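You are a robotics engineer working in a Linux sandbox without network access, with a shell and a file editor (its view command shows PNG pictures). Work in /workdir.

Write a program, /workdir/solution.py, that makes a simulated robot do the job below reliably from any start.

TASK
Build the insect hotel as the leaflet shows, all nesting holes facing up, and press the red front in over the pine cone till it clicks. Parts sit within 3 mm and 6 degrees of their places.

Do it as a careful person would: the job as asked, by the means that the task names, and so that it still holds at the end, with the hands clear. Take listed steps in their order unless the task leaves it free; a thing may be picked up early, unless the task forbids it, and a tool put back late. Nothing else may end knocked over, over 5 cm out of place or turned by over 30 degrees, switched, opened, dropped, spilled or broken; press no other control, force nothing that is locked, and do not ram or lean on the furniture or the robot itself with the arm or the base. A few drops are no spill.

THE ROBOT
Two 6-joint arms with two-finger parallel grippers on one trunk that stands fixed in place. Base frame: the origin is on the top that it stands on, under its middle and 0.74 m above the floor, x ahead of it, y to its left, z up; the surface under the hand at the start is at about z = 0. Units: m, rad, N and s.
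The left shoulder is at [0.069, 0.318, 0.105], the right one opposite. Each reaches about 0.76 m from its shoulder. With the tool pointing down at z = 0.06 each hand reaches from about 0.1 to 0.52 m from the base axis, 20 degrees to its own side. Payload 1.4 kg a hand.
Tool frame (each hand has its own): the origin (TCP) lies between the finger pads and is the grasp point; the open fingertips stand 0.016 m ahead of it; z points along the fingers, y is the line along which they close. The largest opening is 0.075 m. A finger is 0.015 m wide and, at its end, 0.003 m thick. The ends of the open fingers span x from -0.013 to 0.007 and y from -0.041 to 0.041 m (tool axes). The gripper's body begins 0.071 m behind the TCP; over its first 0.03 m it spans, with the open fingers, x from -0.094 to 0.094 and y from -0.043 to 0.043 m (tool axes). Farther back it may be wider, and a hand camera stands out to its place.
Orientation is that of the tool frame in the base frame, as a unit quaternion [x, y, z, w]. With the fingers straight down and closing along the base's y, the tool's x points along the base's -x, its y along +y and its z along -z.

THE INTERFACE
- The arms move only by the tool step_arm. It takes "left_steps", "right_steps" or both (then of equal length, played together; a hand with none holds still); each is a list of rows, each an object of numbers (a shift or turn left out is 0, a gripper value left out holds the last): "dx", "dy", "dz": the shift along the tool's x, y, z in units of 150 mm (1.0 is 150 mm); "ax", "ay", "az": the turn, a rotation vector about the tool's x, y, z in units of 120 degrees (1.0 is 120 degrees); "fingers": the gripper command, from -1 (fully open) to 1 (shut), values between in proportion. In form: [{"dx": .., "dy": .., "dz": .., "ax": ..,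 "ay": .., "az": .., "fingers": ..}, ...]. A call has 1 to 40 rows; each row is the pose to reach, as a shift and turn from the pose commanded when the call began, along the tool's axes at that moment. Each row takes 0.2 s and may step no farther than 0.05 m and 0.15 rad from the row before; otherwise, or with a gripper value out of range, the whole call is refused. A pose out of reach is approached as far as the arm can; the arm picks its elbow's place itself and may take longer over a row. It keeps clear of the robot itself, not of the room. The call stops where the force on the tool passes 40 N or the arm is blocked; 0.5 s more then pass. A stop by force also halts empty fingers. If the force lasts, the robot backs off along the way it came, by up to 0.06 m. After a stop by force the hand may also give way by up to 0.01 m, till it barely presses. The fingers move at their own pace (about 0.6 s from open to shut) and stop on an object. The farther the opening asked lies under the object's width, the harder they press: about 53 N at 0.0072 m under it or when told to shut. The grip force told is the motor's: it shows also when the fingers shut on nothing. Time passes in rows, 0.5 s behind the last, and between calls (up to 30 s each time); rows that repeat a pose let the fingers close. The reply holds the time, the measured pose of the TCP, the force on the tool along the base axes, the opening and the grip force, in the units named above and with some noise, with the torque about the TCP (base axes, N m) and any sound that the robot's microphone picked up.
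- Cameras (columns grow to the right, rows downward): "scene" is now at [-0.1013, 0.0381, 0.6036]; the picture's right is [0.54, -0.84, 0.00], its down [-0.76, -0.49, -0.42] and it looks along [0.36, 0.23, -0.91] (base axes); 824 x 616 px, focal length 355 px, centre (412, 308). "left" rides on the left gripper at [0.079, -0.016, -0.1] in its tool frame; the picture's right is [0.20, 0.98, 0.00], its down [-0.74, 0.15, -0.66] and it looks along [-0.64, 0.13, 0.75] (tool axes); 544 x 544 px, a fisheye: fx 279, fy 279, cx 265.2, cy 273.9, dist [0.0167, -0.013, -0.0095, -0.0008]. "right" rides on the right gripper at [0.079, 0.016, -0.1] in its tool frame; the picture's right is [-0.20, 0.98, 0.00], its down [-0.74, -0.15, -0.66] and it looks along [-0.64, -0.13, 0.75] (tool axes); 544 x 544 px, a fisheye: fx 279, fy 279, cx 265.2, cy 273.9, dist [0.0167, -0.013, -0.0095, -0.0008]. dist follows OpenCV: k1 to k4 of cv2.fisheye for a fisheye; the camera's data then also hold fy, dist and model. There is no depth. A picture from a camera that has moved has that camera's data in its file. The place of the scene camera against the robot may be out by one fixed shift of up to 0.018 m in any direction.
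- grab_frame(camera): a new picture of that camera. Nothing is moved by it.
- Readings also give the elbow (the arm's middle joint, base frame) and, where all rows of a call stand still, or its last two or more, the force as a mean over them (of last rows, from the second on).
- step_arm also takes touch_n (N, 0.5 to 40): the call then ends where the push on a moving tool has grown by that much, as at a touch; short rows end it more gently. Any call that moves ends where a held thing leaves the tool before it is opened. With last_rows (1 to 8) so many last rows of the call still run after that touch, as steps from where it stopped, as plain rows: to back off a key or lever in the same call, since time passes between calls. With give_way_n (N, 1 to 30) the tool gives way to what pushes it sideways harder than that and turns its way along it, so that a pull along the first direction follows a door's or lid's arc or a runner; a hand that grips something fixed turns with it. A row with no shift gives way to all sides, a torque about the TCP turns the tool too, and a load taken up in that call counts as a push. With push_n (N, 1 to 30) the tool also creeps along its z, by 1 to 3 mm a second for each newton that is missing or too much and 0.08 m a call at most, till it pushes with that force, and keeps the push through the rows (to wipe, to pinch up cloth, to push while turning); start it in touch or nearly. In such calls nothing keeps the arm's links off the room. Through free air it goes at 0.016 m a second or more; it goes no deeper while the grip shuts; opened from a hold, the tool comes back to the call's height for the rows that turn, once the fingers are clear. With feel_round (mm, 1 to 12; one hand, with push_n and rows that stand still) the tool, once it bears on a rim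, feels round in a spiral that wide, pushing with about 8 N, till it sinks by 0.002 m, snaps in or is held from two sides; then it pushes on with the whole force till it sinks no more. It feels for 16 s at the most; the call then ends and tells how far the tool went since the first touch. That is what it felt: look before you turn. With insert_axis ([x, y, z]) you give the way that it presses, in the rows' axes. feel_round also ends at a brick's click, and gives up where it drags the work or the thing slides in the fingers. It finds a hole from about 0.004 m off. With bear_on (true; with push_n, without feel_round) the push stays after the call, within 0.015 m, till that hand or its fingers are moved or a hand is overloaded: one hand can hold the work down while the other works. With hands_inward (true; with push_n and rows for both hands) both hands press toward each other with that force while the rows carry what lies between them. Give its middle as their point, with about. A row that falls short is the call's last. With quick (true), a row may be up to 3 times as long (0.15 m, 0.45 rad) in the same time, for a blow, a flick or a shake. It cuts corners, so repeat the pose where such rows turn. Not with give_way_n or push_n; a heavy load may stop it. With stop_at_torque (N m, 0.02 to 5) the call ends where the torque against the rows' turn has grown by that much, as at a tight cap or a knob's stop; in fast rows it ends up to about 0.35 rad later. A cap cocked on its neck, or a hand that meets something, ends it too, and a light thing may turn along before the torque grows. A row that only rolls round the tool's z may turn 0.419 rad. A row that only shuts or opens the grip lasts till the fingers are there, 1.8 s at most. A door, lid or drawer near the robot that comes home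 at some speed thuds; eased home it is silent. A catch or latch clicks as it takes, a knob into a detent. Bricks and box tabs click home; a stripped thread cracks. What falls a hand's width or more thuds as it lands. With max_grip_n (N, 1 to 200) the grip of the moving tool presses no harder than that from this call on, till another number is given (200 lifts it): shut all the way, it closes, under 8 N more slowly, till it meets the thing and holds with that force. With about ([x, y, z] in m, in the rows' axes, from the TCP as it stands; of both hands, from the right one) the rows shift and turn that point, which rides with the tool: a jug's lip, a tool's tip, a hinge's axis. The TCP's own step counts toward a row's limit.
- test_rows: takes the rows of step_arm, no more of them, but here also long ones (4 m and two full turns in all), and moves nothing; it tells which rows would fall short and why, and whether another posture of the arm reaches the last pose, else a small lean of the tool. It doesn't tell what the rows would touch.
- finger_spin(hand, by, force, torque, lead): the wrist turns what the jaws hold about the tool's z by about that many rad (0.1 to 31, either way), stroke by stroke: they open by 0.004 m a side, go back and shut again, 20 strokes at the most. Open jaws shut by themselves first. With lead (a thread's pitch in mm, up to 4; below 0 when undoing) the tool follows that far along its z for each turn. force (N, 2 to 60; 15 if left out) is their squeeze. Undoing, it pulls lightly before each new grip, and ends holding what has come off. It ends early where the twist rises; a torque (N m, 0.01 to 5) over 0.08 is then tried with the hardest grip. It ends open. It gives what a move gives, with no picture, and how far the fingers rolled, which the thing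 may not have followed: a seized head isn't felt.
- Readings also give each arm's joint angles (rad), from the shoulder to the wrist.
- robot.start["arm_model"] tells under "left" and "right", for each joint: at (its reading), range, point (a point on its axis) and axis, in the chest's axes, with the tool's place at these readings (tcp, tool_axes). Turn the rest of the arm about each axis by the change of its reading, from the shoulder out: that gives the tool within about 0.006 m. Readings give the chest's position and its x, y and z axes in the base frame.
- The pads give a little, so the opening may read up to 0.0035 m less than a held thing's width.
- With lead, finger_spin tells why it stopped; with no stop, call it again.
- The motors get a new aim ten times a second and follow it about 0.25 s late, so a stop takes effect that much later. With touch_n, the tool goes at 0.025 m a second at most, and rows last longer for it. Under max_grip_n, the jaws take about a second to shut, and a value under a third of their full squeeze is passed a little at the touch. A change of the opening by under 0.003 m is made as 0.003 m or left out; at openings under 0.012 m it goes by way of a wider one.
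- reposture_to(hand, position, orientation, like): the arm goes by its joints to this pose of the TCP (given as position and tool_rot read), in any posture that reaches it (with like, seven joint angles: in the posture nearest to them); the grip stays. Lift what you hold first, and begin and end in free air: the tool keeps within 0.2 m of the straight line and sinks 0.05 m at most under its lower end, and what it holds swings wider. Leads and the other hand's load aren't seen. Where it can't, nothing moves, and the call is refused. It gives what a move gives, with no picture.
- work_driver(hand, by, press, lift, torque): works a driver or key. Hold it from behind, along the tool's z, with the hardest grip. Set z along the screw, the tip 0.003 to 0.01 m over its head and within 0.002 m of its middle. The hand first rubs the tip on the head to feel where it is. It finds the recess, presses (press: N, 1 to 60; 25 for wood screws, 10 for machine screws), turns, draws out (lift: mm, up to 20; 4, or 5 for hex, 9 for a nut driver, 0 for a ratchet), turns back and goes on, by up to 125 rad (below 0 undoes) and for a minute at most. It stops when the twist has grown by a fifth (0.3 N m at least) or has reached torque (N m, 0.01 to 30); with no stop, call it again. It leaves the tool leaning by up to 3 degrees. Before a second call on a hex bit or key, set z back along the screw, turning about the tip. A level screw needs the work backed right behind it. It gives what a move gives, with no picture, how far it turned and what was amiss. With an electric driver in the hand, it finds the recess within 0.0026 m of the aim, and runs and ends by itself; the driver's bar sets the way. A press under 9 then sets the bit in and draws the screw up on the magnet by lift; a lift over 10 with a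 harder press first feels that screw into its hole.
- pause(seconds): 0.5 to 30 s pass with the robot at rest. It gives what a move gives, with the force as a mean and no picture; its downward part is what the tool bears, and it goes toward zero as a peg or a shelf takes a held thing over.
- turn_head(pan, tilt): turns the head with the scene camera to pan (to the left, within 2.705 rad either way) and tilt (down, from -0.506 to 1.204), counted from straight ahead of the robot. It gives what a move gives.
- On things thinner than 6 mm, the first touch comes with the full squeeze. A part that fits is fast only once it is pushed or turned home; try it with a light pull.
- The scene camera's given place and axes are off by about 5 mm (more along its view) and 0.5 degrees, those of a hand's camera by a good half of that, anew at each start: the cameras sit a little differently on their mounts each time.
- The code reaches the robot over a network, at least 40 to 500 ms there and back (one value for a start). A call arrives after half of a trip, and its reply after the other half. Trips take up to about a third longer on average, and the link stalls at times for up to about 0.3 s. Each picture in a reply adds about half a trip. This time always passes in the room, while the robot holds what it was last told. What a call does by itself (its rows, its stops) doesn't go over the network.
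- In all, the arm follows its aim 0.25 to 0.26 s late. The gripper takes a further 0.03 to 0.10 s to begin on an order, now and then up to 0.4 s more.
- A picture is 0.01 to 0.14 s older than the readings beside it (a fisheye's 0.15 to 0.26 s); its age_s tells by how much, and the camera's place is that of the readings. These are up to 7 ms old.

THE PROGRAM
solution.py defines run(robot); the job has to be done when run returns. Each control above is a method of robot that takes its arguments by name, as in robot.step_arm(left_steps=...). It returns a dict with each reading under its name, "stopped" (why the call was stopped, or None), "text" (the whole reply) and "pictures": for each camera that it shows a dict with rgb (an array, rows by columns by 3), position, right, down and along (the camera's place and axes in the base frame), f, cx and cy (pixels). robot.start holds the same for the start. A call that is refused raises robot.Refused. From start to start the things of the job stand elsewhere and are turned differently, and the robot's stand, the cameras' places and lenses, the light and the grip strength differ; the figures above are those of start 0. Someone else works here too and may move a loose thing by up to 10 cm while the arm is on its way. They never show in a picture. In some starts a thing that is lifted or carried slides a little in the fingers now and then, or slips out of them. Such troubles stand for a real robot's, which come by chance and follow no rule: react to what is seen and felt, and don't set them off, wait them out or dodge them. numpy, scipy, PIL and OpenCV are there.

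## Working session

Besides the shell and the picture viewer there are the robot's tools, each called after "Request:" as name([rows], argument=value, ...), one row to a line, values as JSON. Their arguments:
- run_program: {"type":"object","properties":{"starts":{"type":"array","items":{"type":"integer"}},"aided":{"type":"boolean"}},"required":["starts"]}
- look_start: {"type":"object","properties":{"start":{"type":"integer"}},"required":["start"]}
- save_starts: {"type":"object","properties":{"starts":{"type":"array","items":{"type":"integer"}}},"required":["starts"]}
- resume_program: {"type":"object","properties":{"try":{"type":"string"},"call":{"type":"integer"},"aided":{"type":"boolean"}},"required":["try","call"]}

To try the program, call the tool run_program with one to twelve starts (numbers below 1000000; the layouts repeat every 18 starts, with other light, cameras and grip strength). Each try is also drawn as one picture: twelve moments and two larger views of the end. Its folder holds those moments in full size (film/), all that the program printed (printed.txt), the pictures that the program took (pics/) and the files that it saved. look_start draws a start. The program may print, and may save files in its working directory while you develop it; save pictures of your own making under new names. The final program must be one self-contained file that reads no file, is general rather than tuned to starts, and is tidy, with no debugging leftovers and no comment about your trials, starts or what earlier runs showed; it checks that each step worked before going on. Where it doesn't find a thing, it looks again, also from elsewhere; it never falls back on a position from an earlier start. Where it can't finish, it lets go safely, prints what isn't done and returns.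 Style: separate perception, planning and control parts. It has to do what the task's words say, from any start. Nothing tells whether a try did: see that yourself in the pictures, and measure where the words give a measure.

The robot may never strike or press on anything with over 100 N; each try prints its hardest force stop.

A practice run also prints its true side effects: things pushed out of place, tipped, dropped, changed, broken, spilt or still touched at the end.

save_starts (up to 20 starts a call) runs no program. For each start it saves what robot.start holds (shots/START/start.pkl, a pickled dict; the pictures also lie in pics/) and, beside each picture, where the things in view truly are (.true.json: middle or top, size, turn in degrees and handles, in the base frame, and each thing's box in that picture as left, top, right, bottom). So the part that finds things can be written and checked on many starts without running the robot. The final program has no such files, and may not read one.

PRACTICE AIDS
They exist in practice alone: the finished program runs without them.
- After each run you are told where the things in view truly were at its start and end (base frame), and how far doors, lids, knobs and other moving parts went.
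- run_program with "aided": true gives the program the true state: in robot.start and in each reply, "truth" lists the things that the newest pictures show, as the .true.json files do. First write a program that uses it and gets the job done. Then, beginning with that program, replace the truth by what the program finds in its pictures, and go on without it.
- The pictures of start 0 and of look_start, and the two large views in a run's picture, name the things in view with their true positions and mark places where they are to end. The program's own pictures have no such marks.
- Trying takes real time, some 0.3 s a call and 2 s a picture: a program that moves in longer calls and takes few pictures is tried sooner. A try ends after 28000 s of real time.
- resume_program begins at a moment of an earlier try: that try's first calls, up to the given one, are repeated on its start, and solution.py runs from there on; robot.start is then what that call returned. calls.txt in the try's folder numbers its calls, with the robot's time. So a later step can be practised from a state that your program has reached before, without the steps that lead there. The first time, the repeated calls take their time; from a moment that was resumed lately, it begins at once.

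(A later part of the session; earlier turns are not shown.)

Request:
run_program(starts=[139,140,141,142,143,145,146,147,148,149])

```text
start 139: the program ran to its end; ended at 1671 s after 592 calls; force stops 0; side effects: none; picture: runs/041_start139/film.png
truly, at the start (base frame, m): short divider middle [0.4, 0.055, 0.038], turned 0.0 degrees; long divider middle [0.4, -0.005, 0.038], turned 0.0 degrees; bamboo tube middle [0.168, 0.614, 0.034], turned 31.0 degrees; bamboo tube middle [0.177, 0.527, 0.034], turned 51.0 degrees; bamboo tube middle [0.173, 0.425, 0.034], turned 93.0 degrees; bamboo tube middle [0.187, 0.182, 0.034], turned 163.0 degrees; bamboo tube middle [0.35, 0.52, 0.046], turned -119.0 degrees; bamboo tube middle [0.486, 0.493, 0.046], turned -33.0 degrees; bamboo tube middle [0.305, 0.45, 0.046], turned -150.0 degrees; bamboo tube middle [0.305, 0.39, 0.046], turned -100.0 degrees; drilled block middle [0.156, -0.055, 0.034], turned -44.0 degrees; drilled block middle [0.181, 0.031, 0.034], turned 52.0 degrees; drilled block middle [0.247, 0.051, 0.046], turned -134.0 degrees; nesting brick middle [0.272, -0.168, 0.046], turned -167.0 degrees; reed bundle middle [0.389, 0.406, 0.046], turned -154.0 degrees; pine cone middle [0.458, 0.395, 0.033], turned -90.0 degrees
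truly, at the end (base frame, m): short divider middle [0.294, 0.219, 0.046], turned 0.0 degrees; long divider middle [0.294, 0.219, 0.046], turned -90.0 degrees; bamboo tube middle [0.278, 0.236, 0.054], turned -101.0 degrees; bamboo tube middle [0.276, 0.286, 0.054], turned -26.0 degrees; bamboo tube middle [0.337, 0.154, 0.054], turned 161.0 degrees; bamboo tube middle [0.277, 0.262, 0.054], turned 164.0 degrees; bamboo tube middle [0.251, 0.286, 0.054], turned -166.0 degrees; bamboo tube middle [0.311, 0.152, 0.054], turned 69.0 degrees; bamboo tube middle [0.251, 0.236, 0.054], turned -146.0 degrees; bamboo tube middle [0.252, 0.262, 0.054], turned -151.0 degrees; drilled block middle [0.265, 0.152, 0.054], turned 90.0 degrees; drilled block middle [0.265, 0.176, 0.054], turned 90.0 degrees; drilled block middle [0.264, 0.202, 0.054], turned -90.0 degrees; nesting brick middle [0.324, 0.261, 0.054], turned -90.0 degrees; reed bundle middle [0.324, 0.191, 0.054], turned -169.0 degrees; roof board middle [0.401, 0.273, 0.053], turned -45.0 degrees

start 140: the program ran to its end; ended at 1254 s after 474 calls; force stops 0; side effects: none; picture: runs/041_start140/film.png
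truly, at the start (base frame, m): short divider middle [0.4, -0.145, 0.038], turned 0.0 degrees; long divider middle [0.4, -0.205, 0.038], turned 0.0 degrees; bamboo tube middle [0.168, 0.341, 0.034], turned -52.0 degrees; bamboo tube middle [0.217, 0.408, 0.046], turned 146.0 degrees; bamboo tube middle [0.179, 0.031, 0.034], turned -179.0 degrees; bamboo tube middle [0.186, 0.189, 0.034], turned -173.0 degrees; bamboo tube middle [0.305, 0.37, 0.046], turned 110.0 degrees; bamboo tube middle [0.292, 0.459, 0.012], turned 2.0 degrees; bamboo tube middle [0.354, 0.271, 0.046], turned 11.0 degrees; bamboo tube middle [0.305, 0.19, 0.046], turned -100.0 degrees; drilled block middle [0.283, -0.253, 0.046], turned -176.0 degrees; drilled block middle [0.16, 0.112, 0.034], turned -136.0 degrees; drilled block middle [0.177, -0.131, 0.034], turned -48.0 degrees; nesting brick middle [0.261, -0.354, 0.046], turned -174.0 degrees; reed bundle middle [0.385, 0.19, 0.046], turned -90.0 degrees; pine cone middle [0.448, 0.189, 0.033], turned 158.0 degrees
truly, at the end (base frame, m): short divider middle [0.294, 0.02, 0.046], turned 0.0 degrees; long divider middle [0.294, 0.019, 0.046], turned 90.0 degrees; bamboo tube middle [0.337, -0.047, 0.054], turned -34.0 degrees; bamboo tube middle [0.277, 0.06, 0.054], turned -49.0 degrees; bamboo tube middle [0.278, 0.086, 0.054], turned 126.0 degrees; bamboo tube middle [0.252, 0.036, 0.054], turned 152.0 degrees; bamboo tube middle [0.252, 0.062, 0.054], turned 4.0 degrees; bamboo tube middle [0.311, -0.048, 0.054], turned -58.0 degrees; bamboo tube middle [0.277, 0.036, 0.054], turned -104.0 degrees; bamboo tube middle [0.251, 0.086, 0.054], turned -145.0 degrees; drilled block middle [0.265, 0.001, 0.054], turned -90.0 degrees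; drilled block middle [0.264, -0.023, 0.054], turned -90.0 degrees; drilled block middle [0.264, -0.048, 0.054], turned -90.0 degrees; nesting brick middle [0.324, 0.062, 0.054], turned -90.0 degrees; reed bundle middle [0.324, -0.009, 0.054], turned -105.0 degrees; roof board middle [0.402, -0.035, 0.053], turned -135.0 degrees

start 141: the program ran to its end; ended at 1452 s after 534 calls; force stops 0; side effects: none; picture: runs/041_start141/film.png
truly, at the start (base frame, m): short divider middle [0.4, -0.145, 0.038], turned 0.0 degrees; long divider middle [0.4, -0.205, 0.038], turned 0.0 degrees; bamboo tube middle [0.224, 0.41, 0.046], turned 102.0 degrees; bamboo tube middle [0.174, 0.315, 0.012], turned -83.0 degrees; bamboo tube middle [0.151, 0.213, 0.034], turned 89.0 degrees; bamboo tube middle [0.185, 0.142, 0.034], turned 49.0 degrees; bamboo tube middle [0.305, 0.37, 0.046], turned 110.0 degrees; bamboo tube middle [0.305, 0.31, 0.046], turned 160.0 degrees; bamboo tube middle [0.305, 0.25, 0.046], turned -150.0 degrees; bamboo tube middle [0.305, 0.19, 0.046], turned -100.0 degrees; drilled block middle [0.179, -0.215, 0.039], turned 53.0 degrees; drilled block middle [0.165, -0.075, 0.034], turned -128.0 degrees; drilled block middle [0.271, -0.196, 0.046], turned -145.0 degrees; nesting brick middle [0.173, -0.283, 0.034], turned -89.0 degrees; reed bundle middle [0.385, 0.19, 0.046], turned -90.0 degrees; pine cone middle [0.458, 0.195, 0.033], turned -90.0 degrees
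truly, at the end (base frame, m): short divider middle [0.294, 0.02, 0.046], turned 0.0 degrees; long divider middle [0.294, 0.02, 0.046], turned 90.0 degrees; bamboo tube middle [0.277, 0.061, 0.054], turned 17.0 degrees; bamboo tube middle [0.337, -0.047, 0.054], turned 161.0 degrees; bamboo tube middle [0.311, -0.047, 0.054], turned 110.0 degrees; bamboo tube middle [0.277, 0.087, 0.054], turned -32.0 degrees; bamboo tube middle [0.251, 0.062, 0.054], turned 11.0 degrees; bamboo tube middle [0.252, 0.037, 0.054], turned 136.0 degrees; bamboo tube middle [0.251, 0.086, 0.054], turned -115.0 degrees; bamboo tube middle [0.277, 0.037, 0.054], turned -97.0 degrees; drilled block middle [0.264, 0.001, 0.054], turned -90.0 degrees; drilled block middle [0.264, -0.047, 0.054], turned 90.0 degrees; drilled block middle [0.264, -0.023, 0.054], turned -90.0 degrees; nesting brick middle [0.324, 0.061, 0.054], turned -90.0 degrees; reed bundle middle [0.324, -0.009, 0.054], turned -145.0 degrees; roof board middle [0.401, 0.073, 0.053], turned -45.0 degrees

start 142: the program ran to its end; ended at 1645 s after 603 calls; force stops 0; side effects: none; picture: runs/041_start142/film.png
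truly, at the start (base frame, m): short divider middle [0.4, -0.195, 0.038], turned 0.0 degrees; long divider middle [0.4, -0.255, 0.038], turned 0.0 degrees; bamboo tube middle [0.191, 0.255, 0.034], turned -8.0 degrees; bamboo tube middle [0.194, 0.311, 0.034], turned 28.0 degrees; bamboo tube middle [0.186, 0.048, 0.034], turned 33.0 degrees; bamboo tube middle [0.16, 0.151, 0.012], turned -77.0 degrees; bamboo tube middle [0.331, 0.414, 0.012], turned 4.0 degrees; bamboo tube middle [0.305, 0.26, 0.046], turned 160.0 degrees; bamboo tube middle [0.35, 0.198, 0.046], turned 31.0 degrees; bamboo tube middle [0.305, 0.14, 0.046], turned -100.0 degrees; drilled block middle [0.171, -0.232, 0.034], turned -154.0 degrees; drilled block middle [0.158, -0.173, 0.012], turned 111.0 degrees; drilled block middle [0.252, -0.31, 0.046], turned -90.0 degrees; nesting brick middle [0.271, -0.443, 0.044], turned 117.0 degrees; reed bundle middle [0.383, 0.119, 0.046], turned 79.0 degrees; pine cone middle [0.461, 0.124, 0.033], turned 60.0 degrees
truly, at the end (base frame, m): short divider middle [0.294, -0.031, 0.046], turned 0.0 degrees; long divider middle [0.294, -0.031, 0.046], turned 90.0 degrees; bamboo tube middle [0.252, 0.011, 0.054], turned -11.0 degrees; bamboo tube middle [0.277, 0.012, 0.054], turned 28.0 degrees; bamboo tube middle [0.278, 0.036, 0.054], turned -33.0 degrees; bamboo tube middle [0.337, -0.097, 0.054], turned -154.0 degrees; bamboo tube middle [0.311, -0.098, 0.054], turned -98.0 degrees; bamboo tube middle [0.277, -0.014, 0.054], turned 102.0 degrees; bamboo tube middle [0.251, -0.014, 0.054], turned -32.0 degrees; bamboo tube middle [0.252, 0.036, 0.054], turned -82.0 degrees; drilled block middle [0.264, -0.074, 0.054], turned -90.0 degrees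; drilled block middle [0.264, -0.049, 0.054], turned -90.0 degrees; drilled block middle [0.264, -0.098, 0.054], turned 90.0 degrees; nesting brick middle [0.324, 0.011, 0.054], turned -90.0 degrees; reed bundle middle [0.323, -0.06, 0.054], turned 13.0 degrees; roof board middle [0.401, 0.022, 0.053], turned -45.0 degrees

start 143: the program ran to its end; ended at 1256 s after 496 calls; force stops 0; side effects: none; picture: runs/041_start143/film.png
truly, at the start (base frame, m): short divider middle [0.4, -0.145, 0.038], turned 0.0 degrees; long divider middle [0.4, -0.205, 0.038], turned 0.0 degrees; bamboo tube middle [0.217, 0.414, 0.046], turned 28.0 degrees; bamboo tube middle [0.149, 0.038, 0.034], turned -76.0 degrees; bamboo tube middle [0.152, 0.304, 0.034], turned 122.0 degrees; bamboo tube middle [0.305, 0.37, 0.046], turned 110.0 degrees; bamboo tube middle [0.353, 0.309, 0.046], turned -16.0 degrees; bamboo tube middle [0.305, 0.25, 0.046], turned -150.0 degrees; bamboo tube middle [0.48, 0.252, 0.046], turned -99.0 degrees; drilled block middle [0.151, -0.212, 0.034], turned 22.0 degrees; drilled block middle [0.157, -0.066, 0.034], turned 158.0 degrees; drilled block middle [0.282, -0.147, 0.046], turned 96.0 degrees; nesting brick middle [0.227, -0.304, 0.046], turned -22.0 degrees; reed bundle middle [0.385, 0.19, 0.046], turned -90.0 degrees; pine cone middle [0.465, 0.168, 0.033], turned -97.0 degrees; roof board middle [0.4, -0.274, 0.052], turned 0.0 degrees
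truly, at the end (base frame, m): short divider middle [0.295, 0.02, 0.046], turned -1.0 degrees; long divider middle [0.295, 0.02, 0.046], turned 89.0 degrees; bamboo tube middle [0.278, 0.037, 0.054], turned -2.0 degrees; bamboo tube middle [0.311, -0.048, 0.054], turned 17.0 degrees; bamboo tube middle [0.279, 0.087, 0.054], turned 156.0 degrees; bamboo tube middle [0.337, -0.048, 0.054], turned 146.0 degrees; bamboo tube middle [0.253, 0.062, 0.054], turned 14.0 degrees; bamboo tube middle [0.279, 0.062, 0.054], turned -100.0 degrees; bamboo tube middle [0.253, 0.037, 0.054], turned 160.0 degrees; bamboo tube middle [0.254, 0.087, 0.054], turned -160.0 degrees; drilled block middle [0.265, 0.002, 0.054], turned -91.0 degrees; drilled block middle [0.265, -0.023, 0.054], turned 89.0 degrees; drilled block middle [0.264, -0.047, 0.054], turned 89.0 degrees; nesting brick middle [0.325, 0.061, 0.054], turned 89.0 degrees; reed bundle middle [0.323, -0.009, 0.054], turned -70.0 degrees; roof board middle [0.403, 0.072, 0.053], turned -46.0 degrees

start 145: the program ran to its end; ended at 1421 s after 538 calls; force stops 0; side effects: none; picture: runs/041_start145/film.png
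truly, at the start (base frame, m): short divider middle [0.4, 0.055, 0.038], turned 0.0 degrees; long divider middle [0.4, -0.005, 0.038], turned 0.0 degrees; bamboo tube middle [0.164, 0.567, 0.034], turned 38.0 degrees; bamboo tube middle [0.233, 0.613, 0.046], turned 91.0 degrees; bamboo tube middle [0.164, 0.478, 0.012], turned 90.0 degrees; bamboo tube middle [0.17, 0.422, 0.012], turned -88.0 degrees; bamboo tube middle [0.342, 0.611, 0.046], turned -37.0 degrees; bamboo tube middle [0.533, 0.525, 0.012], turned 90.0 degrees; bamboo tube middle [0.305, 0.45, 0.046], turned -150.0 degrees; bamboo tube middle [0.288, 0.082, 0.046], turned 119.0 degrees; drilled block middle [0.145, 0.121, 0.034], turned -174.0 degrees; drilled block middle [0.176, 0.2, 0.034], turned -41.0 degrees; drilled block middle [0.158, -0.019, 0.034], turned -170.0 degrees; nesting brick middle [0.244, -0.166, 0.046], turned 66.0 degrees; reed bundle middle [0.367, 0.363, 0.046], turned -137.0 degrees; pine cone middle [0.444, 0.356, 0.033], turned -112.0 degrees
truly, at the end (base frame, m): short divider middle [0.295, 0.22, 0.046], turned 0.0 degrees; long divider middle [0.295, 0.22, 0.046], turned -90.0 degrees; bamboo tube middle [0.252, 0.236, 0.054], turned -42.0 degrees; bamboo tube middle [0.252, 0.261, 0.054], turned -65.0 degrees; bamboo tube middle [0.277, 0.263, 0.054], turned 131.0 degrees; bamboo tube middle [0.313, 0.153, 0.054], turned -166.0 degrees; bamboo tube middle [0.278, 0.238, 0.054], turned -130.0 degrees; bamboo tube middle [0.338, 0.154, 0.054], turned 95.0 degrees; bamboo tube middle [0.252, 0.286, 0.054], turned -137.0 degrees; bamboo tube middle [0.277, 0.287, 0.054], turned -169.0 degrees; drilled block middle [0.265, 0.177, 0.054], turned 90.0 degrees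; drilled block middle [0.265, 0.202, 0.054], turned 90.0 degrees; drilled block middle [0.266, 0.153, 0.054], turned -90.0 degrees; nesting brick middle [0.324, 0.262, 0.054], turned 90.0 degrees; reed bundle middle [0.325, 0.191, 0.054], turned 88.0 degrees; roof board middle [0.403, 0.167, 0.053], turned -134.0 degrees

start 146: the program ran to its end; ended at 1125 s after 401 calls; force stops 0; side effects: none; picture: runs/041_start146/film.png
truly, at the start (base frame, m): short divider middle [0.4, -0.145, 0.038], turned 0.0 degrees; long divider middle [0.4, -0.205, 0.038], turned 0.0 degrees; bamboo tube middle [0.257, 0.412, 0.046], turned 51.0 degrees; bamboo tube middle [0.189, 0.415, 0.034], turned -8.0 degrees; bamboo tube middle [0.174, 0.2, 0.034], turned 145.0 degrees; bamboo tube middle [0.173, 0.28, 0.034], turned 15.0 degrees; bamboo tube middle [0.489, 0.289, 0.046], turned 45.0 degrees; bamboo tube middle [0.305, 0.31, 0.046], turned 160.0 degrees; bamboo tube middle [0.401, 0.256, 0.046], turned 26.0 degrees; bamboo tube middle [0.305, 0.19, 0.046], turned -100.0 degrees; drilled block middle [0.163, -0.123, 0.034], turned 162.0 degrees; drilled block middle [0.162, -0.026, 0.034], turned 11.0 degrees; drilled block middle [0.188, -0.197, 0.034], turned -26.0 degrees; nesting brick middle [0.218, -0.398, 0.042], turned 86.0 degrees; reed bundle middle [0.379, 0.158, 0.046], turned -77.0 degrees; pine cone middle [0.458, 0.195, 0.033], turned -90.0 degrees
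truly, at the end (base frame, m): short divider middle [0.294, 0.02, 0.046], turned 0.0 degrees; long divider middle [0.294, 0.019, 0.046], turned 90.0 degrees; bamboo tube middle [0.253, 0.087, 0.054], turned -56.0 degrees; bamboo tube middle [0.252, 0.063, 0.054], turned -80.0 degrees; bamboo tube middle [0.311, -0.047, 0.054], turned 27.0 degrees; bamboo tube middle [0.337, -0.048, 0.054], turned 57.0 degrees; bamboo tube middle [0.277, 0.061, 0.054], turned 14.0 degrees; bamboo tube middle [0.252, 0.037, 0.054], turned 113.0 degrees; bamboo tube middle [0.277, 0.036, 0.054], turned -24.0 degrees; bamboo tube middle [0.277, 0.086, 0.054], turned -39.0 degrees; drilled block middle [0.264, -0.047, 0.054], turned 90.0 degrees; drilled block middle [0.265, 0.001, 0.054], turned 90.0 degrees; drilled block middle [0.264, -0.023, 0.054], turned 90.0 degrees; nesting brick middle [0.324, 0.062, 0.054], turned -91.0 degrees; reed bundle middle [0.324, -0.009, 0.054], turned -57.0 degrees; pine cone middle [0.541, 0.585, 0.021], turned -35.0 degrees
Stopped: no pine cone is to be found within reach. Not put in: pine cone, red front, roof board, roof board.

start 147: the program ran to its end; ended at 1320 s after 500 calls; force stops 0; side effects: none; picture: runs/041_start147/film.png
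truly, at the start (base frame, m): short divider middle [0.4, -0.145, 0.038], turned 0.0 degrees; long divider middle [0.4, -0.205, 0.038], turned 0.0 degrees; bamboo tube middle [0.164, 0.316, 0.034], turned -5.0 degrees; bamboo tube middle [0.193, 0.013, 0.034], turned -16.0 degrees; bamboo tube middle [0.173, 0.107, 0.034], turned -147.0 degrees; bamboo tube middle [0.375, 0.435, 0.034], turned 80.0 degrees; bamboo tube middle [0.332, 0.417, 0.046], turned -77.0 degrees; bamboo tube middle [0.339, 0.249, 0.046], turned -88.0 degrees; bamboo tube middle [0.305, 0.19, 0.046], turned -100.0 degrees; drilled block middle [0.269, -0.129, 0.046], turned -5.0 degrees; drilled block middle [0.175, -0.068, 0.034], turned -159.0 degrees; drilled block middle [0.172, -0.143, 0.034], turned -96.0 degrees; nesting brick middle [0.215, -0.27, 0.046], turned 56.0 degrees; reed bundle middle [0.385, 0.19, 0.046], turned -90.0 degrees; pine cone middle [0.469, 0.187, 0.033], turned 16.0 degrees; roof board middle [0.4, -0.274, 0.052], turned 0.0 degrees
truly, at the end (base frame, m): short divider middle [0.294, 0.02, 0.046], turned 0.0 degrees; long divider middle [0.294, 0.019, 0.046], turned 90.0 degrees; bamboo tube middle [0.311, -0.047, 0.054], turned 171.0 degrees; bamboo tube middle [0.337, -0.046, 0.054], turned -54.0 degrees; bamboo tube middle [0.278, 0.087, 0.054], turned 7.0 degrees; bamboo tube middle [0.253, 0.086, 0.054], turned -35.0 degrees; bamboo tube middle [0.253, 0.037, 0.054], turned -25.0 degrees; bamboo tube middle [0.278, 0.062, 0.054], turned -121.0 degrees; bamboo tube middle [0.252, 0.061, 0.054], turned 152.0 degrees; bamboo tube middle [0.277, 0.037, 0.054], turned -110.0 degrees; drilled block middle [0.264, -0.047, 0.054], turned 90.0 degrees; drilled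 block middle [0.264, -0.023, 0.054], turned -90.0 degrees; drilled block middle [0.265, 0.001, 0.054], turned -90.0 degrees; nesting brick middle [0.325, 0.062, 0.054], turned 90.0 degrees; reed bundle middle [0.322, -0.009, 0.054], turned -50.0 degrees; roof board middle [0.402, 0.073, 0.052], turned -45.0 degrees

start 148: the program ran to its end; ended at 1432 s after 500 calls; force stops 0; side effects: none; picture: runs/041_start148/film.png
truly, at the start (base frame, m): short divider middle [0.4, -0.045, 0.038], turned 0.0 degrees; long divider middle [0.4, -0.105, 0.038], turned 0.0 degrees; bamboo tube middle [0.197, 0.483, 0.034], turned -164.0 degrees; bamboo tube middle [0.17, 0.429, 0.034], turned -9.0 degrees; bamboo tube middle [0.15, 0.121, 0.034], turned 101.0 degrees; bamboo tube middle [0.188, 0.211, 0.034], turned 52.0 degrees; bamboo tube middle [0.488, 0.388, 0.046], turned -5.0 degrees; bamboo tube middle [0.404, 0.563, 0.012], turned 0.0 degrees; bamboo tube middle [0.357, 0.378, 0.046], turned 179.0 degrees; bamboo tube middle [0.305, 0.29, 0.046], turned -100.0 degrees; drilled block middle [0.168, -0.11, 0.034], turned 103.0 degrees; drilled block middle [0.18, 0.062, 0.039], turned 110.0 degrees; drilled block middle [0.257, -0.115, 0.046], turned -10.0 degrees; nesting brick middle [0.181, -0.223, 0.041], turned -10.0 degrees; reed bundle middle [0.376, 0.267, 0.046], turned 29.0 degrees; pine cone middle [0.458, 0.295, 0.033], turned -90.0 degrees
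truly, at the end (base frame, m): short divider middle [0.294, 0.12, 0.046], turned 0.0 degrees; long divider middle [0.294, 0.12, 0.046], turned 90.0 degrees; bamboo tube middle [0.252, 0.163, 0.054], turned 99.0 degrees; bamboo tube middle [0.277, 0.163, 0.054], turned -36.0 degrees; bamboo tube middle [0.251, 0.187, 0.054], turned 90.0 degrees; bamboo tube middle [0.311, 0.053, 0.054], turned 59.0 degrees; bamboo tube middle [0.253, 0.137, 0.054], turned -24.0 degrees; bamboo tube middle [0.336, 0.054, 0.054], turned -74.0 degrees; bamboo tube middle [0.277, 0.137, 0.054], turned 91.0 degrees; bamboo tube middle [0.277, 0.187, 0.054], turned -75.0 degrees; drilled block middle [0.265, 0.077, 0.054], turned 90.0 degrees; drilled block middle [0.264, 0.053, 0.054], turned -90.0 degrees; drilled block middle [0.265, 0.103, 0.054], turned -90.0 degrees; nesting brick middle [0.324, 0.162, 0.054], turned 90.0 degrees; reed bundle middle [0.325, 0.092, 0.054], turned -5.0 degrees; roof board middle [0.402, 0.067, 0.053], turned -135.0 degrees

start 149: the program ran to its end; ended at 1892 s after 609 calls; force stops 0; side effects: none; picture: runs/041_start149/film.png
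truly, at the start (base frame, m): short divider middle [0.4, -0.145, 0.038], turned 0.0 degrees; long divider middle [0.4, -0.205, 0.038], turned 0.0 degrees; bamboo tube middle [0.165, 0.315, 0.012], turned -90.0 degrees; bamboo tube middle [0.15, 0.097, 0.034], turned -106.0 degrees; bamboo tube middle [0.173, 0.153, 0.012], turned 91.0 degrees; bamboo tube middle [0.301, 0.463, 0.012], turned -179.0 degrees; bamboo tube middle [0.305, 0.31, 0.046], turned 160.0 degrees; bamboo tube middle [0.305, 0.25, 0.046], turned -150.0 degrees; bamboo tube middle [0.305, 0.19, 0.046], turned -100.0 degrees; drilled block middle [0.166, -0.027, 0.034], turned 60.0 degrees; drilled block middle [0.165, -0.207, 0.025], turned 93.0 degrees; drilled block middle [0.145, 0.044, 0.034], turned 104.0 degrees; nesting brick middle [0.243, -0.44, 0.025], turned 11.0 degrees; reed bundle middle [0.375, 0.199, 0.046], turned -172.0 degrees; pine cone middle [0.458, 0.195, 0.033], turned -90.0 degrees; roof board middle [0.4, -0.274, 0.052], turned 0.0 degrees
truly, at the end (base frame, m): short divider middle [0.294, 0.02, 0.046], turned 0.0 degrees; long divider middle [0.294, 0.019, 0.046], turned 90.0 degrees; bamboo tube middle [0.253, 0.062, 0.054], turned -124.0 degrees; bamboo tube middle [0.336, -0.048, 0.054], turned 11.0 degrees; bamboo tube middle [0.275, 0.086, 0.054], turned 146.0 degrees; bamboo tube middle [0.31, -0.048, 0.054], turned 13.0 degrees; bamboo tube middle [0.277, 0.063, 0.054], turned 34.0 degrees; bamboo tube middle [0.277, 0.036, 0.054], turned 80.0 degrees; bamboo tube middle [0.253, 0.036, 0.054], turned 170.0 degrees; bamboo tube middle [0.251, 0.086, 0.054], turned -145.0 degrees; drilled block middle [0.264, -0.024, 0.054], turned 90.0 degrees; drilled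 block middle [0.264, 0.001, 0.054], turned -90.0 degrees; drilled block middle [0.264, -0.048, 0.054], turned 90.0 degrees; nesting brick middle [0.324, 0.062, 0.054], turned 90.0 degrees; reed bundle middle [0.323, -0.009, 0.054], turned 112.0 degrees; roof board middle [0.401, 0.072, 0.053], turned -45.0 degrees
```

```bash
cd /workdir; for s in 139 140 141 142 143 145 146 147 148 149; do echo "== $s"; grep -n "MISHAP\|GAUGE\|CONE\|MISPL\|GIVEN\|  !\|anew" runs/041_start$s/log.txt | cut -c1-150 | head -30; done
```

```text
== 139
257: 198  627   ! left 26 stopped: stopped in row 21 (left hand): the held thing left the tool; the commanded pose is now the measured one
258: 198  627 MISHAP the left arm was stopped on its way
416: 346 1011   ! left 6 stopped: stopped in row 6 (left hand): the held thing left the tool; the commanded pose is now the measured one
418: 347 1012 MISHAP the bamboo tube slipped out of the fingers
444: 367 1080 MISHAP a part isn't where it was
470: 386 1145 MISHAP a part isn't where it was
559: 493 1481 GAUGE 0.6 pinch [92.8 -0.0 39.5] [2.7, -0.2, 0.0]
563: 501 1502 CONE 0.265 1 [0.59 -0.81]  151
580: 520 1544   ! left 4 heard: snap
== 140
442: 359 1101 GAUGE 0.873 pinch [95.1 -0.0 40.2] [2.5, -0.6, 0.3]
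446: 369 1123 CONE 0.213 1 [0.91 -2.00]  110
464: 386 1175   ! left 3 heard: snap
== 141
333: 282  823   ! right 10 right hand out of reach, approached as far as the arm can: row 2 (row 2: the arm would meet the robot's body; short by 0.00
335: 283  823 MISHAP the fingers don't get down to the nesting brick
338: 285  833   ! right 40 right hand out of reach, approached as far as the arm can: row 33 (row 33: the arm would meet the robot's body; short by 0.
339: 285  833 MISHAP the right arm was stopped on its way
343: 291  845   ! right 9 right hand out of reach, approached as far as the arm can: row 6 (row 6: the arm would meet the robot's body; short by 0.006
345: 292  846 MISHAP the fingers don't get down to the nesting brick
474: 430 1234 GAUGE 1.84 pinch [95.0 0.0 44.1] [2.3, -0.6, 0.6]
478: 437 1256 CONE 0.306 0.967 [0.60 0.10]  127
496: 453 1302   ! left 3 heard: snap
== 142
353: 273  841   ! right 6 stopped: stopped in row 6 (right hand): the held thing left the tool; the commanded pose is now the measured one
355: 274  842 MISHAP the drilled block slipped out of the fingers
487: 405 1223   ! right 40 stopped: stopped in row 6 (right hand): the held thing left the tool; the commanded pose is now the measured one
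488: 405 1223 MISHAP the right arm was stopped on its way
538: 464 1390 GAUGE 0.385 pinch [92.1 0.0 38.6] [2.7, -0.4, 0.2]
540: 472 1414   anew [0.1 -0.7 0.1 -1.8 1.8 -3.7] 
543: 480 1436 GAUGE -0.383 pinch [93.1 0.0 41.2] [3.2, -1.1, -0.3]
547: 492 1463 CONE 0.21 1 [0.60 -0.80]  141
564: 513 1511   ! left 7 heard: snap
== 143
466: 387 1147 GAUGE 0.96 pinch [94.7 -0.0 41.5] [2.4, -0.7, 0.0]
470: 396 1169 CONE 0.272 0.9 [-0.00 -0.20]  116
487: 411 1213   ! left 5 heard: snap
== 145
456: 409 1235 GAUGE -1.22 pinch [92.8 -0.0 39.2] [2.6, 0.3, -0.7]
460: 419 1257 CONE 0.29 1 [1.80 -1.40]  122
477: 434 1302   ! left 4 heard: snap
485: 441 1315 MISHAP a pose is out of reach
501: 466 1383   ! left 6 stopped: stopped in row 6 (left hand): the held thing left the tool; the commanded pose is now the measured one
503: 467 1384 MISHAP the roof board slipped out of the fingers
== 146
417: 348 1052 GAUGE 1.7 pinch [95.7 -0.0 40.0] [1.7, -0.5, 0.2]
419: 357 1076   anew [0.18 0.04 -0.04 -0.26 1.24 0.52] 
421: 362 1086   ! left 40 stopped: stopped in row 10 (left hand): the held thing left the tool; the commanded pose is now the measured one
422: 362 1086 MISHAP the left arm was stopped on its way
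438: 376 1125 MISHAP no plan for pine cone
457: 388 1175 MISHAP no plan for pine cone
475: 400 1218 MISHAP no plan for pine cone
477: 400 1218 GIVEN UP no pine cone is to be found within reach
== 147
442: 364 1082 GAUGE 0.723 pinch [95.5 0.0 40.3] [1.8, -0.9, -0.7]
444: 374 1104   anew [-0.56 -0.30 0.39 -0.19 0.48 -0.36] 
447: 382 1127 GAUGE 0.761 pinch [94.2 0.0 43.3] [2.8, -0.7, -0.4]
451: 391 1156 CONE 0.235 1 [0.00 -1.10]  114
468: 408 1205   ! left 5 heard: snap
== 148
445: 391 1231 GAUGE 1.35 pinch [94.2 -0.0 39.9] [2.4, -1.0, 0.0]
449: 401 1257 CONE 0.201 0.867 [0.29 -1.70]  118
466: 417 1309   ! left 4 heard: snap
== 149
530: 490 1515 GAUGE -0.00565 pinch [92.4 -0.0 39.2] [2.1, 0.0, -0.3]
534: 502 1544 CONE 0.208 0.9 [0.00 -0.80]  144
551: 519 1588   ! left 5 heard: snap
```

```bash
cd /workdir; sed -n 405,480p runs/041_start146/log.txt | grep -v "thing\|bearings" | cut -c1-220; sed -n 345,366p runs/041_start146/calls.txt | cut -c1-260
```

```text
 331 1003     marks bamboo tube <341.2 -36.7 53.4 yaw29.7 lean0.2,-0.6> 1.53 1
 331 1003   holes 3.07
 331 1004 plan pine cone 0.735 [0.62 0.62]
 336 1018 ends pine cone <461.6 205.6 31.3 yaw-0.0 lean-0.1,-0.1> 
 336 1018 plan pine cone 0.737 [0.62 0.62]
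 336 1018 LEG pine cone left <461.6 205.6 31.3 yaw-0.0 lean-0.1,-0.1> grasp <461.6 212.7 39.9 yaw90.0 lean0.1,-27.9 DOWN> to None
 339 1029 closely pine cone <461.4 201.3 31.3 yaw-0.4 lean-0.1,-0.1> 0.682 0.933 30 72 [-0.2 -4.3 0.0 0.1 -0.1 -7.2] 102
 342 1033 at grasp [0.37 0.49 0.58] 
 343 1034 shut 40.7 41 [0.29 -0.54 -2.52 0.44 1.46 2.36]
 347 1046 hotel 0.73 271 [-1.1 -1.0 0.2 -1.2 -4.0 -8.9] 105
 348 1052 GAUGE 1.7 pinch [95.7 -0.0 40.0] [1.7, -0.5, 0.2]
 355 1075 put down [1.1 0.2 -1.1 3.9 -4.1 0.9]
 357 1076   anew [0.18 0.04 -0.04 -0.26 1.24 0.52] 
 358 1078 shut 40.7 41 [-0.02 0.04 -0.14 -0.44 0.83 -0.26]
 362 1086 MISHAP the left arm was stopped on its way
 363 1086 forget pine cone <426.5 500.4 111.5 yaw46.3 lean1.6,-0.4>
 372 1103   examined pine cone <546.2 592.8 19.9 yaw-0.0 lean-0.1,0.1> 0.704 0.98 0.992
 372 1103 survey 4 missing []
 372 1109 plan pine cone inf [0.62 0.62]
 376 1120 ends pine cone <545.4 594.3 20.6 yaw-0.0 lean0.0,0.0> 
 376 1125 plan pine cone inf [0.62 0.62]
 376 1125 MISHAP no plan for pine cone
 376 1125 forget pine cone <545.4 594.3 20.6 yaw-0.0 lean0.0,0.0>
 384 1148   examined pine cone <545.7 597.0 19.8 yaw0.0 lean-0.1,-0.0> 0.558 0.975 0.958
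 384 1148   examined pine cone <563.5 -17.6 19.7 yaw-134.1 lean-39.0,-40.8> 0.444 0.72 1
 384 1149   examined pine cone <543.4 -179.9 20.5 yaw-0.0 lean-0.0,0.0> 0.355 0.48 0.9
 384 1149   examined pine cone <349.4 660.3 18.8 yaw-141.1 lean-51.1,-38.7 LYING> 0.18 0.37 0.475
 384 1149 survey 4 missing []
 384 1153 plan pine cone inf [0.62 0.62]
 388 1167 ends pine cone <543.8 595.6 20.7 yaw0.0 lean0.0,0.0> 
 388 1175 plan pine cone inf [0.62 0.62]
 388 1175 MISHAP no plan for pine cone
 388 1175 forget pine cone <543.8 595.6 20.7 yaw0.0 lean0.0,0.0>
 396 1197   examined pine cone <544.6 596.7 20.0 yaw0.0 lean-0.0,0.0> 0.513 0.962 0.967
 396 1197   examined pine cone <563.5 -16.4 19.1 yaw-134.0 lean-39.2,-40.7> 0.438 0.647 0.967
 396 1197   examined pine cone <543.7 -175.1 19.7 yaw127.9 lean25.1,-32.4 DOWN> 0.455 0.547 0.967
 396 1197 survey 4 missing []
 396 1201 plan pine cone inf [0.62 0.62]
 400 1215 ends pine cone <543.6 595.1 20.5 yaw0.0 lean0.0,0.0> 
 400 1218 plan pine cone inf [0.62 0.62]
 400 1218 MISHAP no plan for pine cone
 400 1218 forget pine cone <543.6 595.1 20.5 yaw0.0 lean0.0,0.0>
 400 1218 GIVEN UP no pine cone is to be found within reach
 401 1224 end cpu 103 MB 334
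345 940.0 s grab_frame
346 946.8 s step_arm
347 947.0 s grab_frame
348 952.8 s step_arm
349 956.3 s step_arm
350 966.2 s step_arm
351 968.0 s step_arm
352 969.9 s step_arm
353 972.6 s step_arm
354 974.0 s step_arm
355 975.3 s step_arm
356 977.0 s step_arm
357 978.2 s step_arm
358 980.3 s step_arm
359 982.8 s step_arm
360 983.0 s grab_frame
361 985.1 s step_arm
362 988.1 s step_arm
363 989.8 s pause
364 990.8 s reposture_to
365 997.1 s step_arm
366 997.5 s grab_frame
```

```bash
cd /workdir; python dev/final.py 041; cat src/e_control.py
```

```text
# =============================================================================
# Control
# =============================================================================

class Arm:
    """One arm: its readings, its moves and what it holds (`held`, at the pose `grip` in the tool's axes).

    `setbacks` are tool poses at which something went wrong for it.
    """

    STIFFNESS = np.array([80.0, 80.0, 80.0, 10.0, 10.0, 10.0])
    FRICTION = np.array([3.0, 4.5, 4.0, 4.0, 4.5, 4.0]) / 1000

    def __init__(self, robot, hand):
        self.robot, self.hand, self.reply = robot, hand, robot.start
        self.kinematics = Kinematics(hand, robot.start)
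        self.model = Calibration(self.kinematics, inverse(self.reading) @ View(self.picture()).pose)
        self.rest = np.array([1.3 if hand == "left" else -1.3, -0.1, 0, -0.15, 0, 0])
        self.aim, self.aim_is_known = self.angles, False
        self.trim, self.drag = np.zeros(6), np.zeros(6)
        self.held = self.grip = None
        self.span, self.sounds, self.setbacks = 0.0, "", []

    @property
    def reading(self):
        return make_pose(self.reply[self.hand + "_position"],
                         Rotation.from_quat(self.reply[self.hand + "_tool_rot"]).as_matrix())

    @property
    def angles(self):
        return self.kinematics.angles(self.reading)

    @property
    def tool(self):
        return self.model.tool(self.angles)

    @property
    def opening(self):
        return self.reply[self.hand + "_width"]

    def has_heard_a_click(self):
        return "snap" in self.sounds or "click" in self.sounds

    def has_lost_its_load(self):
        if self.reply["stopped"]:
            self.reply = self.robot.pause(seconds=1.0)
        return self.opening < self.span - 4.5 * MM

    def picture(self):
        return self.robot.grab_frame(camera=self.hand)["pictures"][self.hand]

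    def _play(self, postures, opening=None, **options):
        """Commands one posture a row. Tells whether the robot went through all of them."""
        postures = np.clip(postures, self.kinematics.limits[0] + 0.01, self.kinematics.limits[1] - 0.01)
        for first in range(0, len(postures), 40):
            part = postures[first:first + 40]
            changes = difference(inverse(self.kinematics.tool(self.aim)) @ self.kinematics.tool(part), np.eye(4))
            rows = [dict(zip(("dx", "dy", "dz", "ax", "ay", "az"), row))
                    for row in (changes / np.repeat([0.15, 120 * DEG], 3)).tolist()]
            if opening is not None:
                rows[0]["fingers"] = float(np.clip(1 - 2 * opening / FULL_OPENING, -1, 1))
            self.reply = self.robot.step_arm(**{self.hand + "_steps": rows}, **options)
            self.aim = part[-1]
            self.sounds += str(self.reply.get("heard") or "")
            trace_call(self, len(rows))  # dev
            if self.reply["stopped"] or any("out of reach" in key for key in self.reply):
                self.aim, self.aim_is_known, self.drag = self.angles, False, np.zeros(6)
                return False
        return True

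    def confirm_aim(self):
        """After a stop the commanded pose is only roughly known: sets it anew. For free air only."""
        if not self.aim_is_known:
            pose = self.kinematics.tool(self.aim)
            with contextlib.suppress(self.robot.Refused):
                self.reply = self.robot.reposture_to(
                    hand=self.hand, position=pose[:3, 3].tolist(), like=self.reply[self.hand + "_joint angles"],
                    orientation=Rotation.from_matrix(pose[:3, :3]).as_quat().tolist())
                self.aim_is_known = True

    def exertion(self, angles, point, force):
        """How far beyond these angles the soft joints must be commanded to exert the force at the point."""
        return self.kinematics.torques(angles, point, force) / self.STIFFNESS

    def _sag(self, angles):
        if not self.held:
            return np.zeros(6)
        return self.exertion(angles, (self.kinematics.tool(angles) @ self.grip)[:3, 3], [0, 0, self.held.kind.weight])

    def swing(self, postures, opening=None):
        """Goes from posture to posture, easing in and out at each; briskly if the hand is empty."""
        self.trim, self.drag = np.zeros(6), np.zeros(6)
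        rows = [self.aim]
        for posture in postures:
            start, end = rows[-1], posture + self._sag(posture)
            tools = self.kinematics.tool(np.linspace(start, end, 21))
            distance, angle = gap(tools[1:], tools[:-1])
            count = 2 + int(20 * np.pi / 2 * max(distance.max() / (0.024 if self.held else 0.045), angle.max() / 0.14))
            rows += [start + (end - start) * (1 - np.cos(np.pi * (row + 1) / count)) / 2 for row in range(count)]
        return self._play(np.array(rows[1:] + rows[-1:]), opening)

    def glide(self, tools, pace=3 * MM, opening=None):
        """Takes the tool slowly along straight lines through these true poses, by `pace` a row.

        Each joint is commanded ahead by as much as its friction holds it back.
        """
        postures = [self.aim - self.trim - self._sag(self.aim) - self.FRICTION * self.drag]
        for tool in tools:
            if self.kinematics.margin(self.model.angles(tool)) < -0.02:
                raise Mishap("a pose is out of reach")
            start = self.model.tool(postures[-1])
            distance, angle = gap(tool, start)
            count = 1 + int(max(distance, 0.08 * angle) / pace)
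            postures += list(self.model.angles(nudged(start, np.outer(np.arange(1, count + 1) / count, difference(tool, start)))))
        rows = []
        for before, posture in zip(postures, postures[1:]):
            self.drag = np.clip(self.drag + (posture - before) / 0.003, -1, 1)
            rows.append(posture + self.trim + self._sag(posture) + self.FRICTION * self.drag)
        return self._play(np.array(rows + rows[-1:]), opening)

    def settle(self, tool, point, tolerance=2 * MM):
        """Corrects the command until a point (in the tool's axes) is within tolerance of where this pose puts it."""
        wanted = self.model.angles(tool)
        for _ in range(3):
            if np.linalg.norm(apply(self.tool, point) - apply(tool, point)) < tolerance:
                return
            correction = np.clip(0.6 * (wanted - self.angles), -0.02, 0.02)
            self.trim = self.trim + correction
            self._play(np.array([self.aim + correction] * 2))

    def relax(self):
        """Commands the arm to where it is, so that it presses on nothing."""
        self.swing([self.angles])

    def open(self, opening):
        self._play(np.array([self.aim] * 3), opening)

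    def shut(self, squeeze=200):
        self._play(np.array([self.aim] * 4), 0.0, max_grip_n=squeeze)
        self.span = self.opening

    def bear_down(self, angles, point, forces):
        """From these angles pushes the point (in the tool's axes) with each force in turn, without leaning the tool."""
        point = apply(self.kinematics.tool(angles), point)
        rows = [self.aim]
        for force in forces:
            end = angles + self.exertion(angles, point, force)
            rows += list(np.linspace(rows[-1], end, 2 + int(np.abs(end - rows[-1]).max() / 0.025))[1:])
        return self._play(np.array(rows[1:] + rows[-1:]))
```

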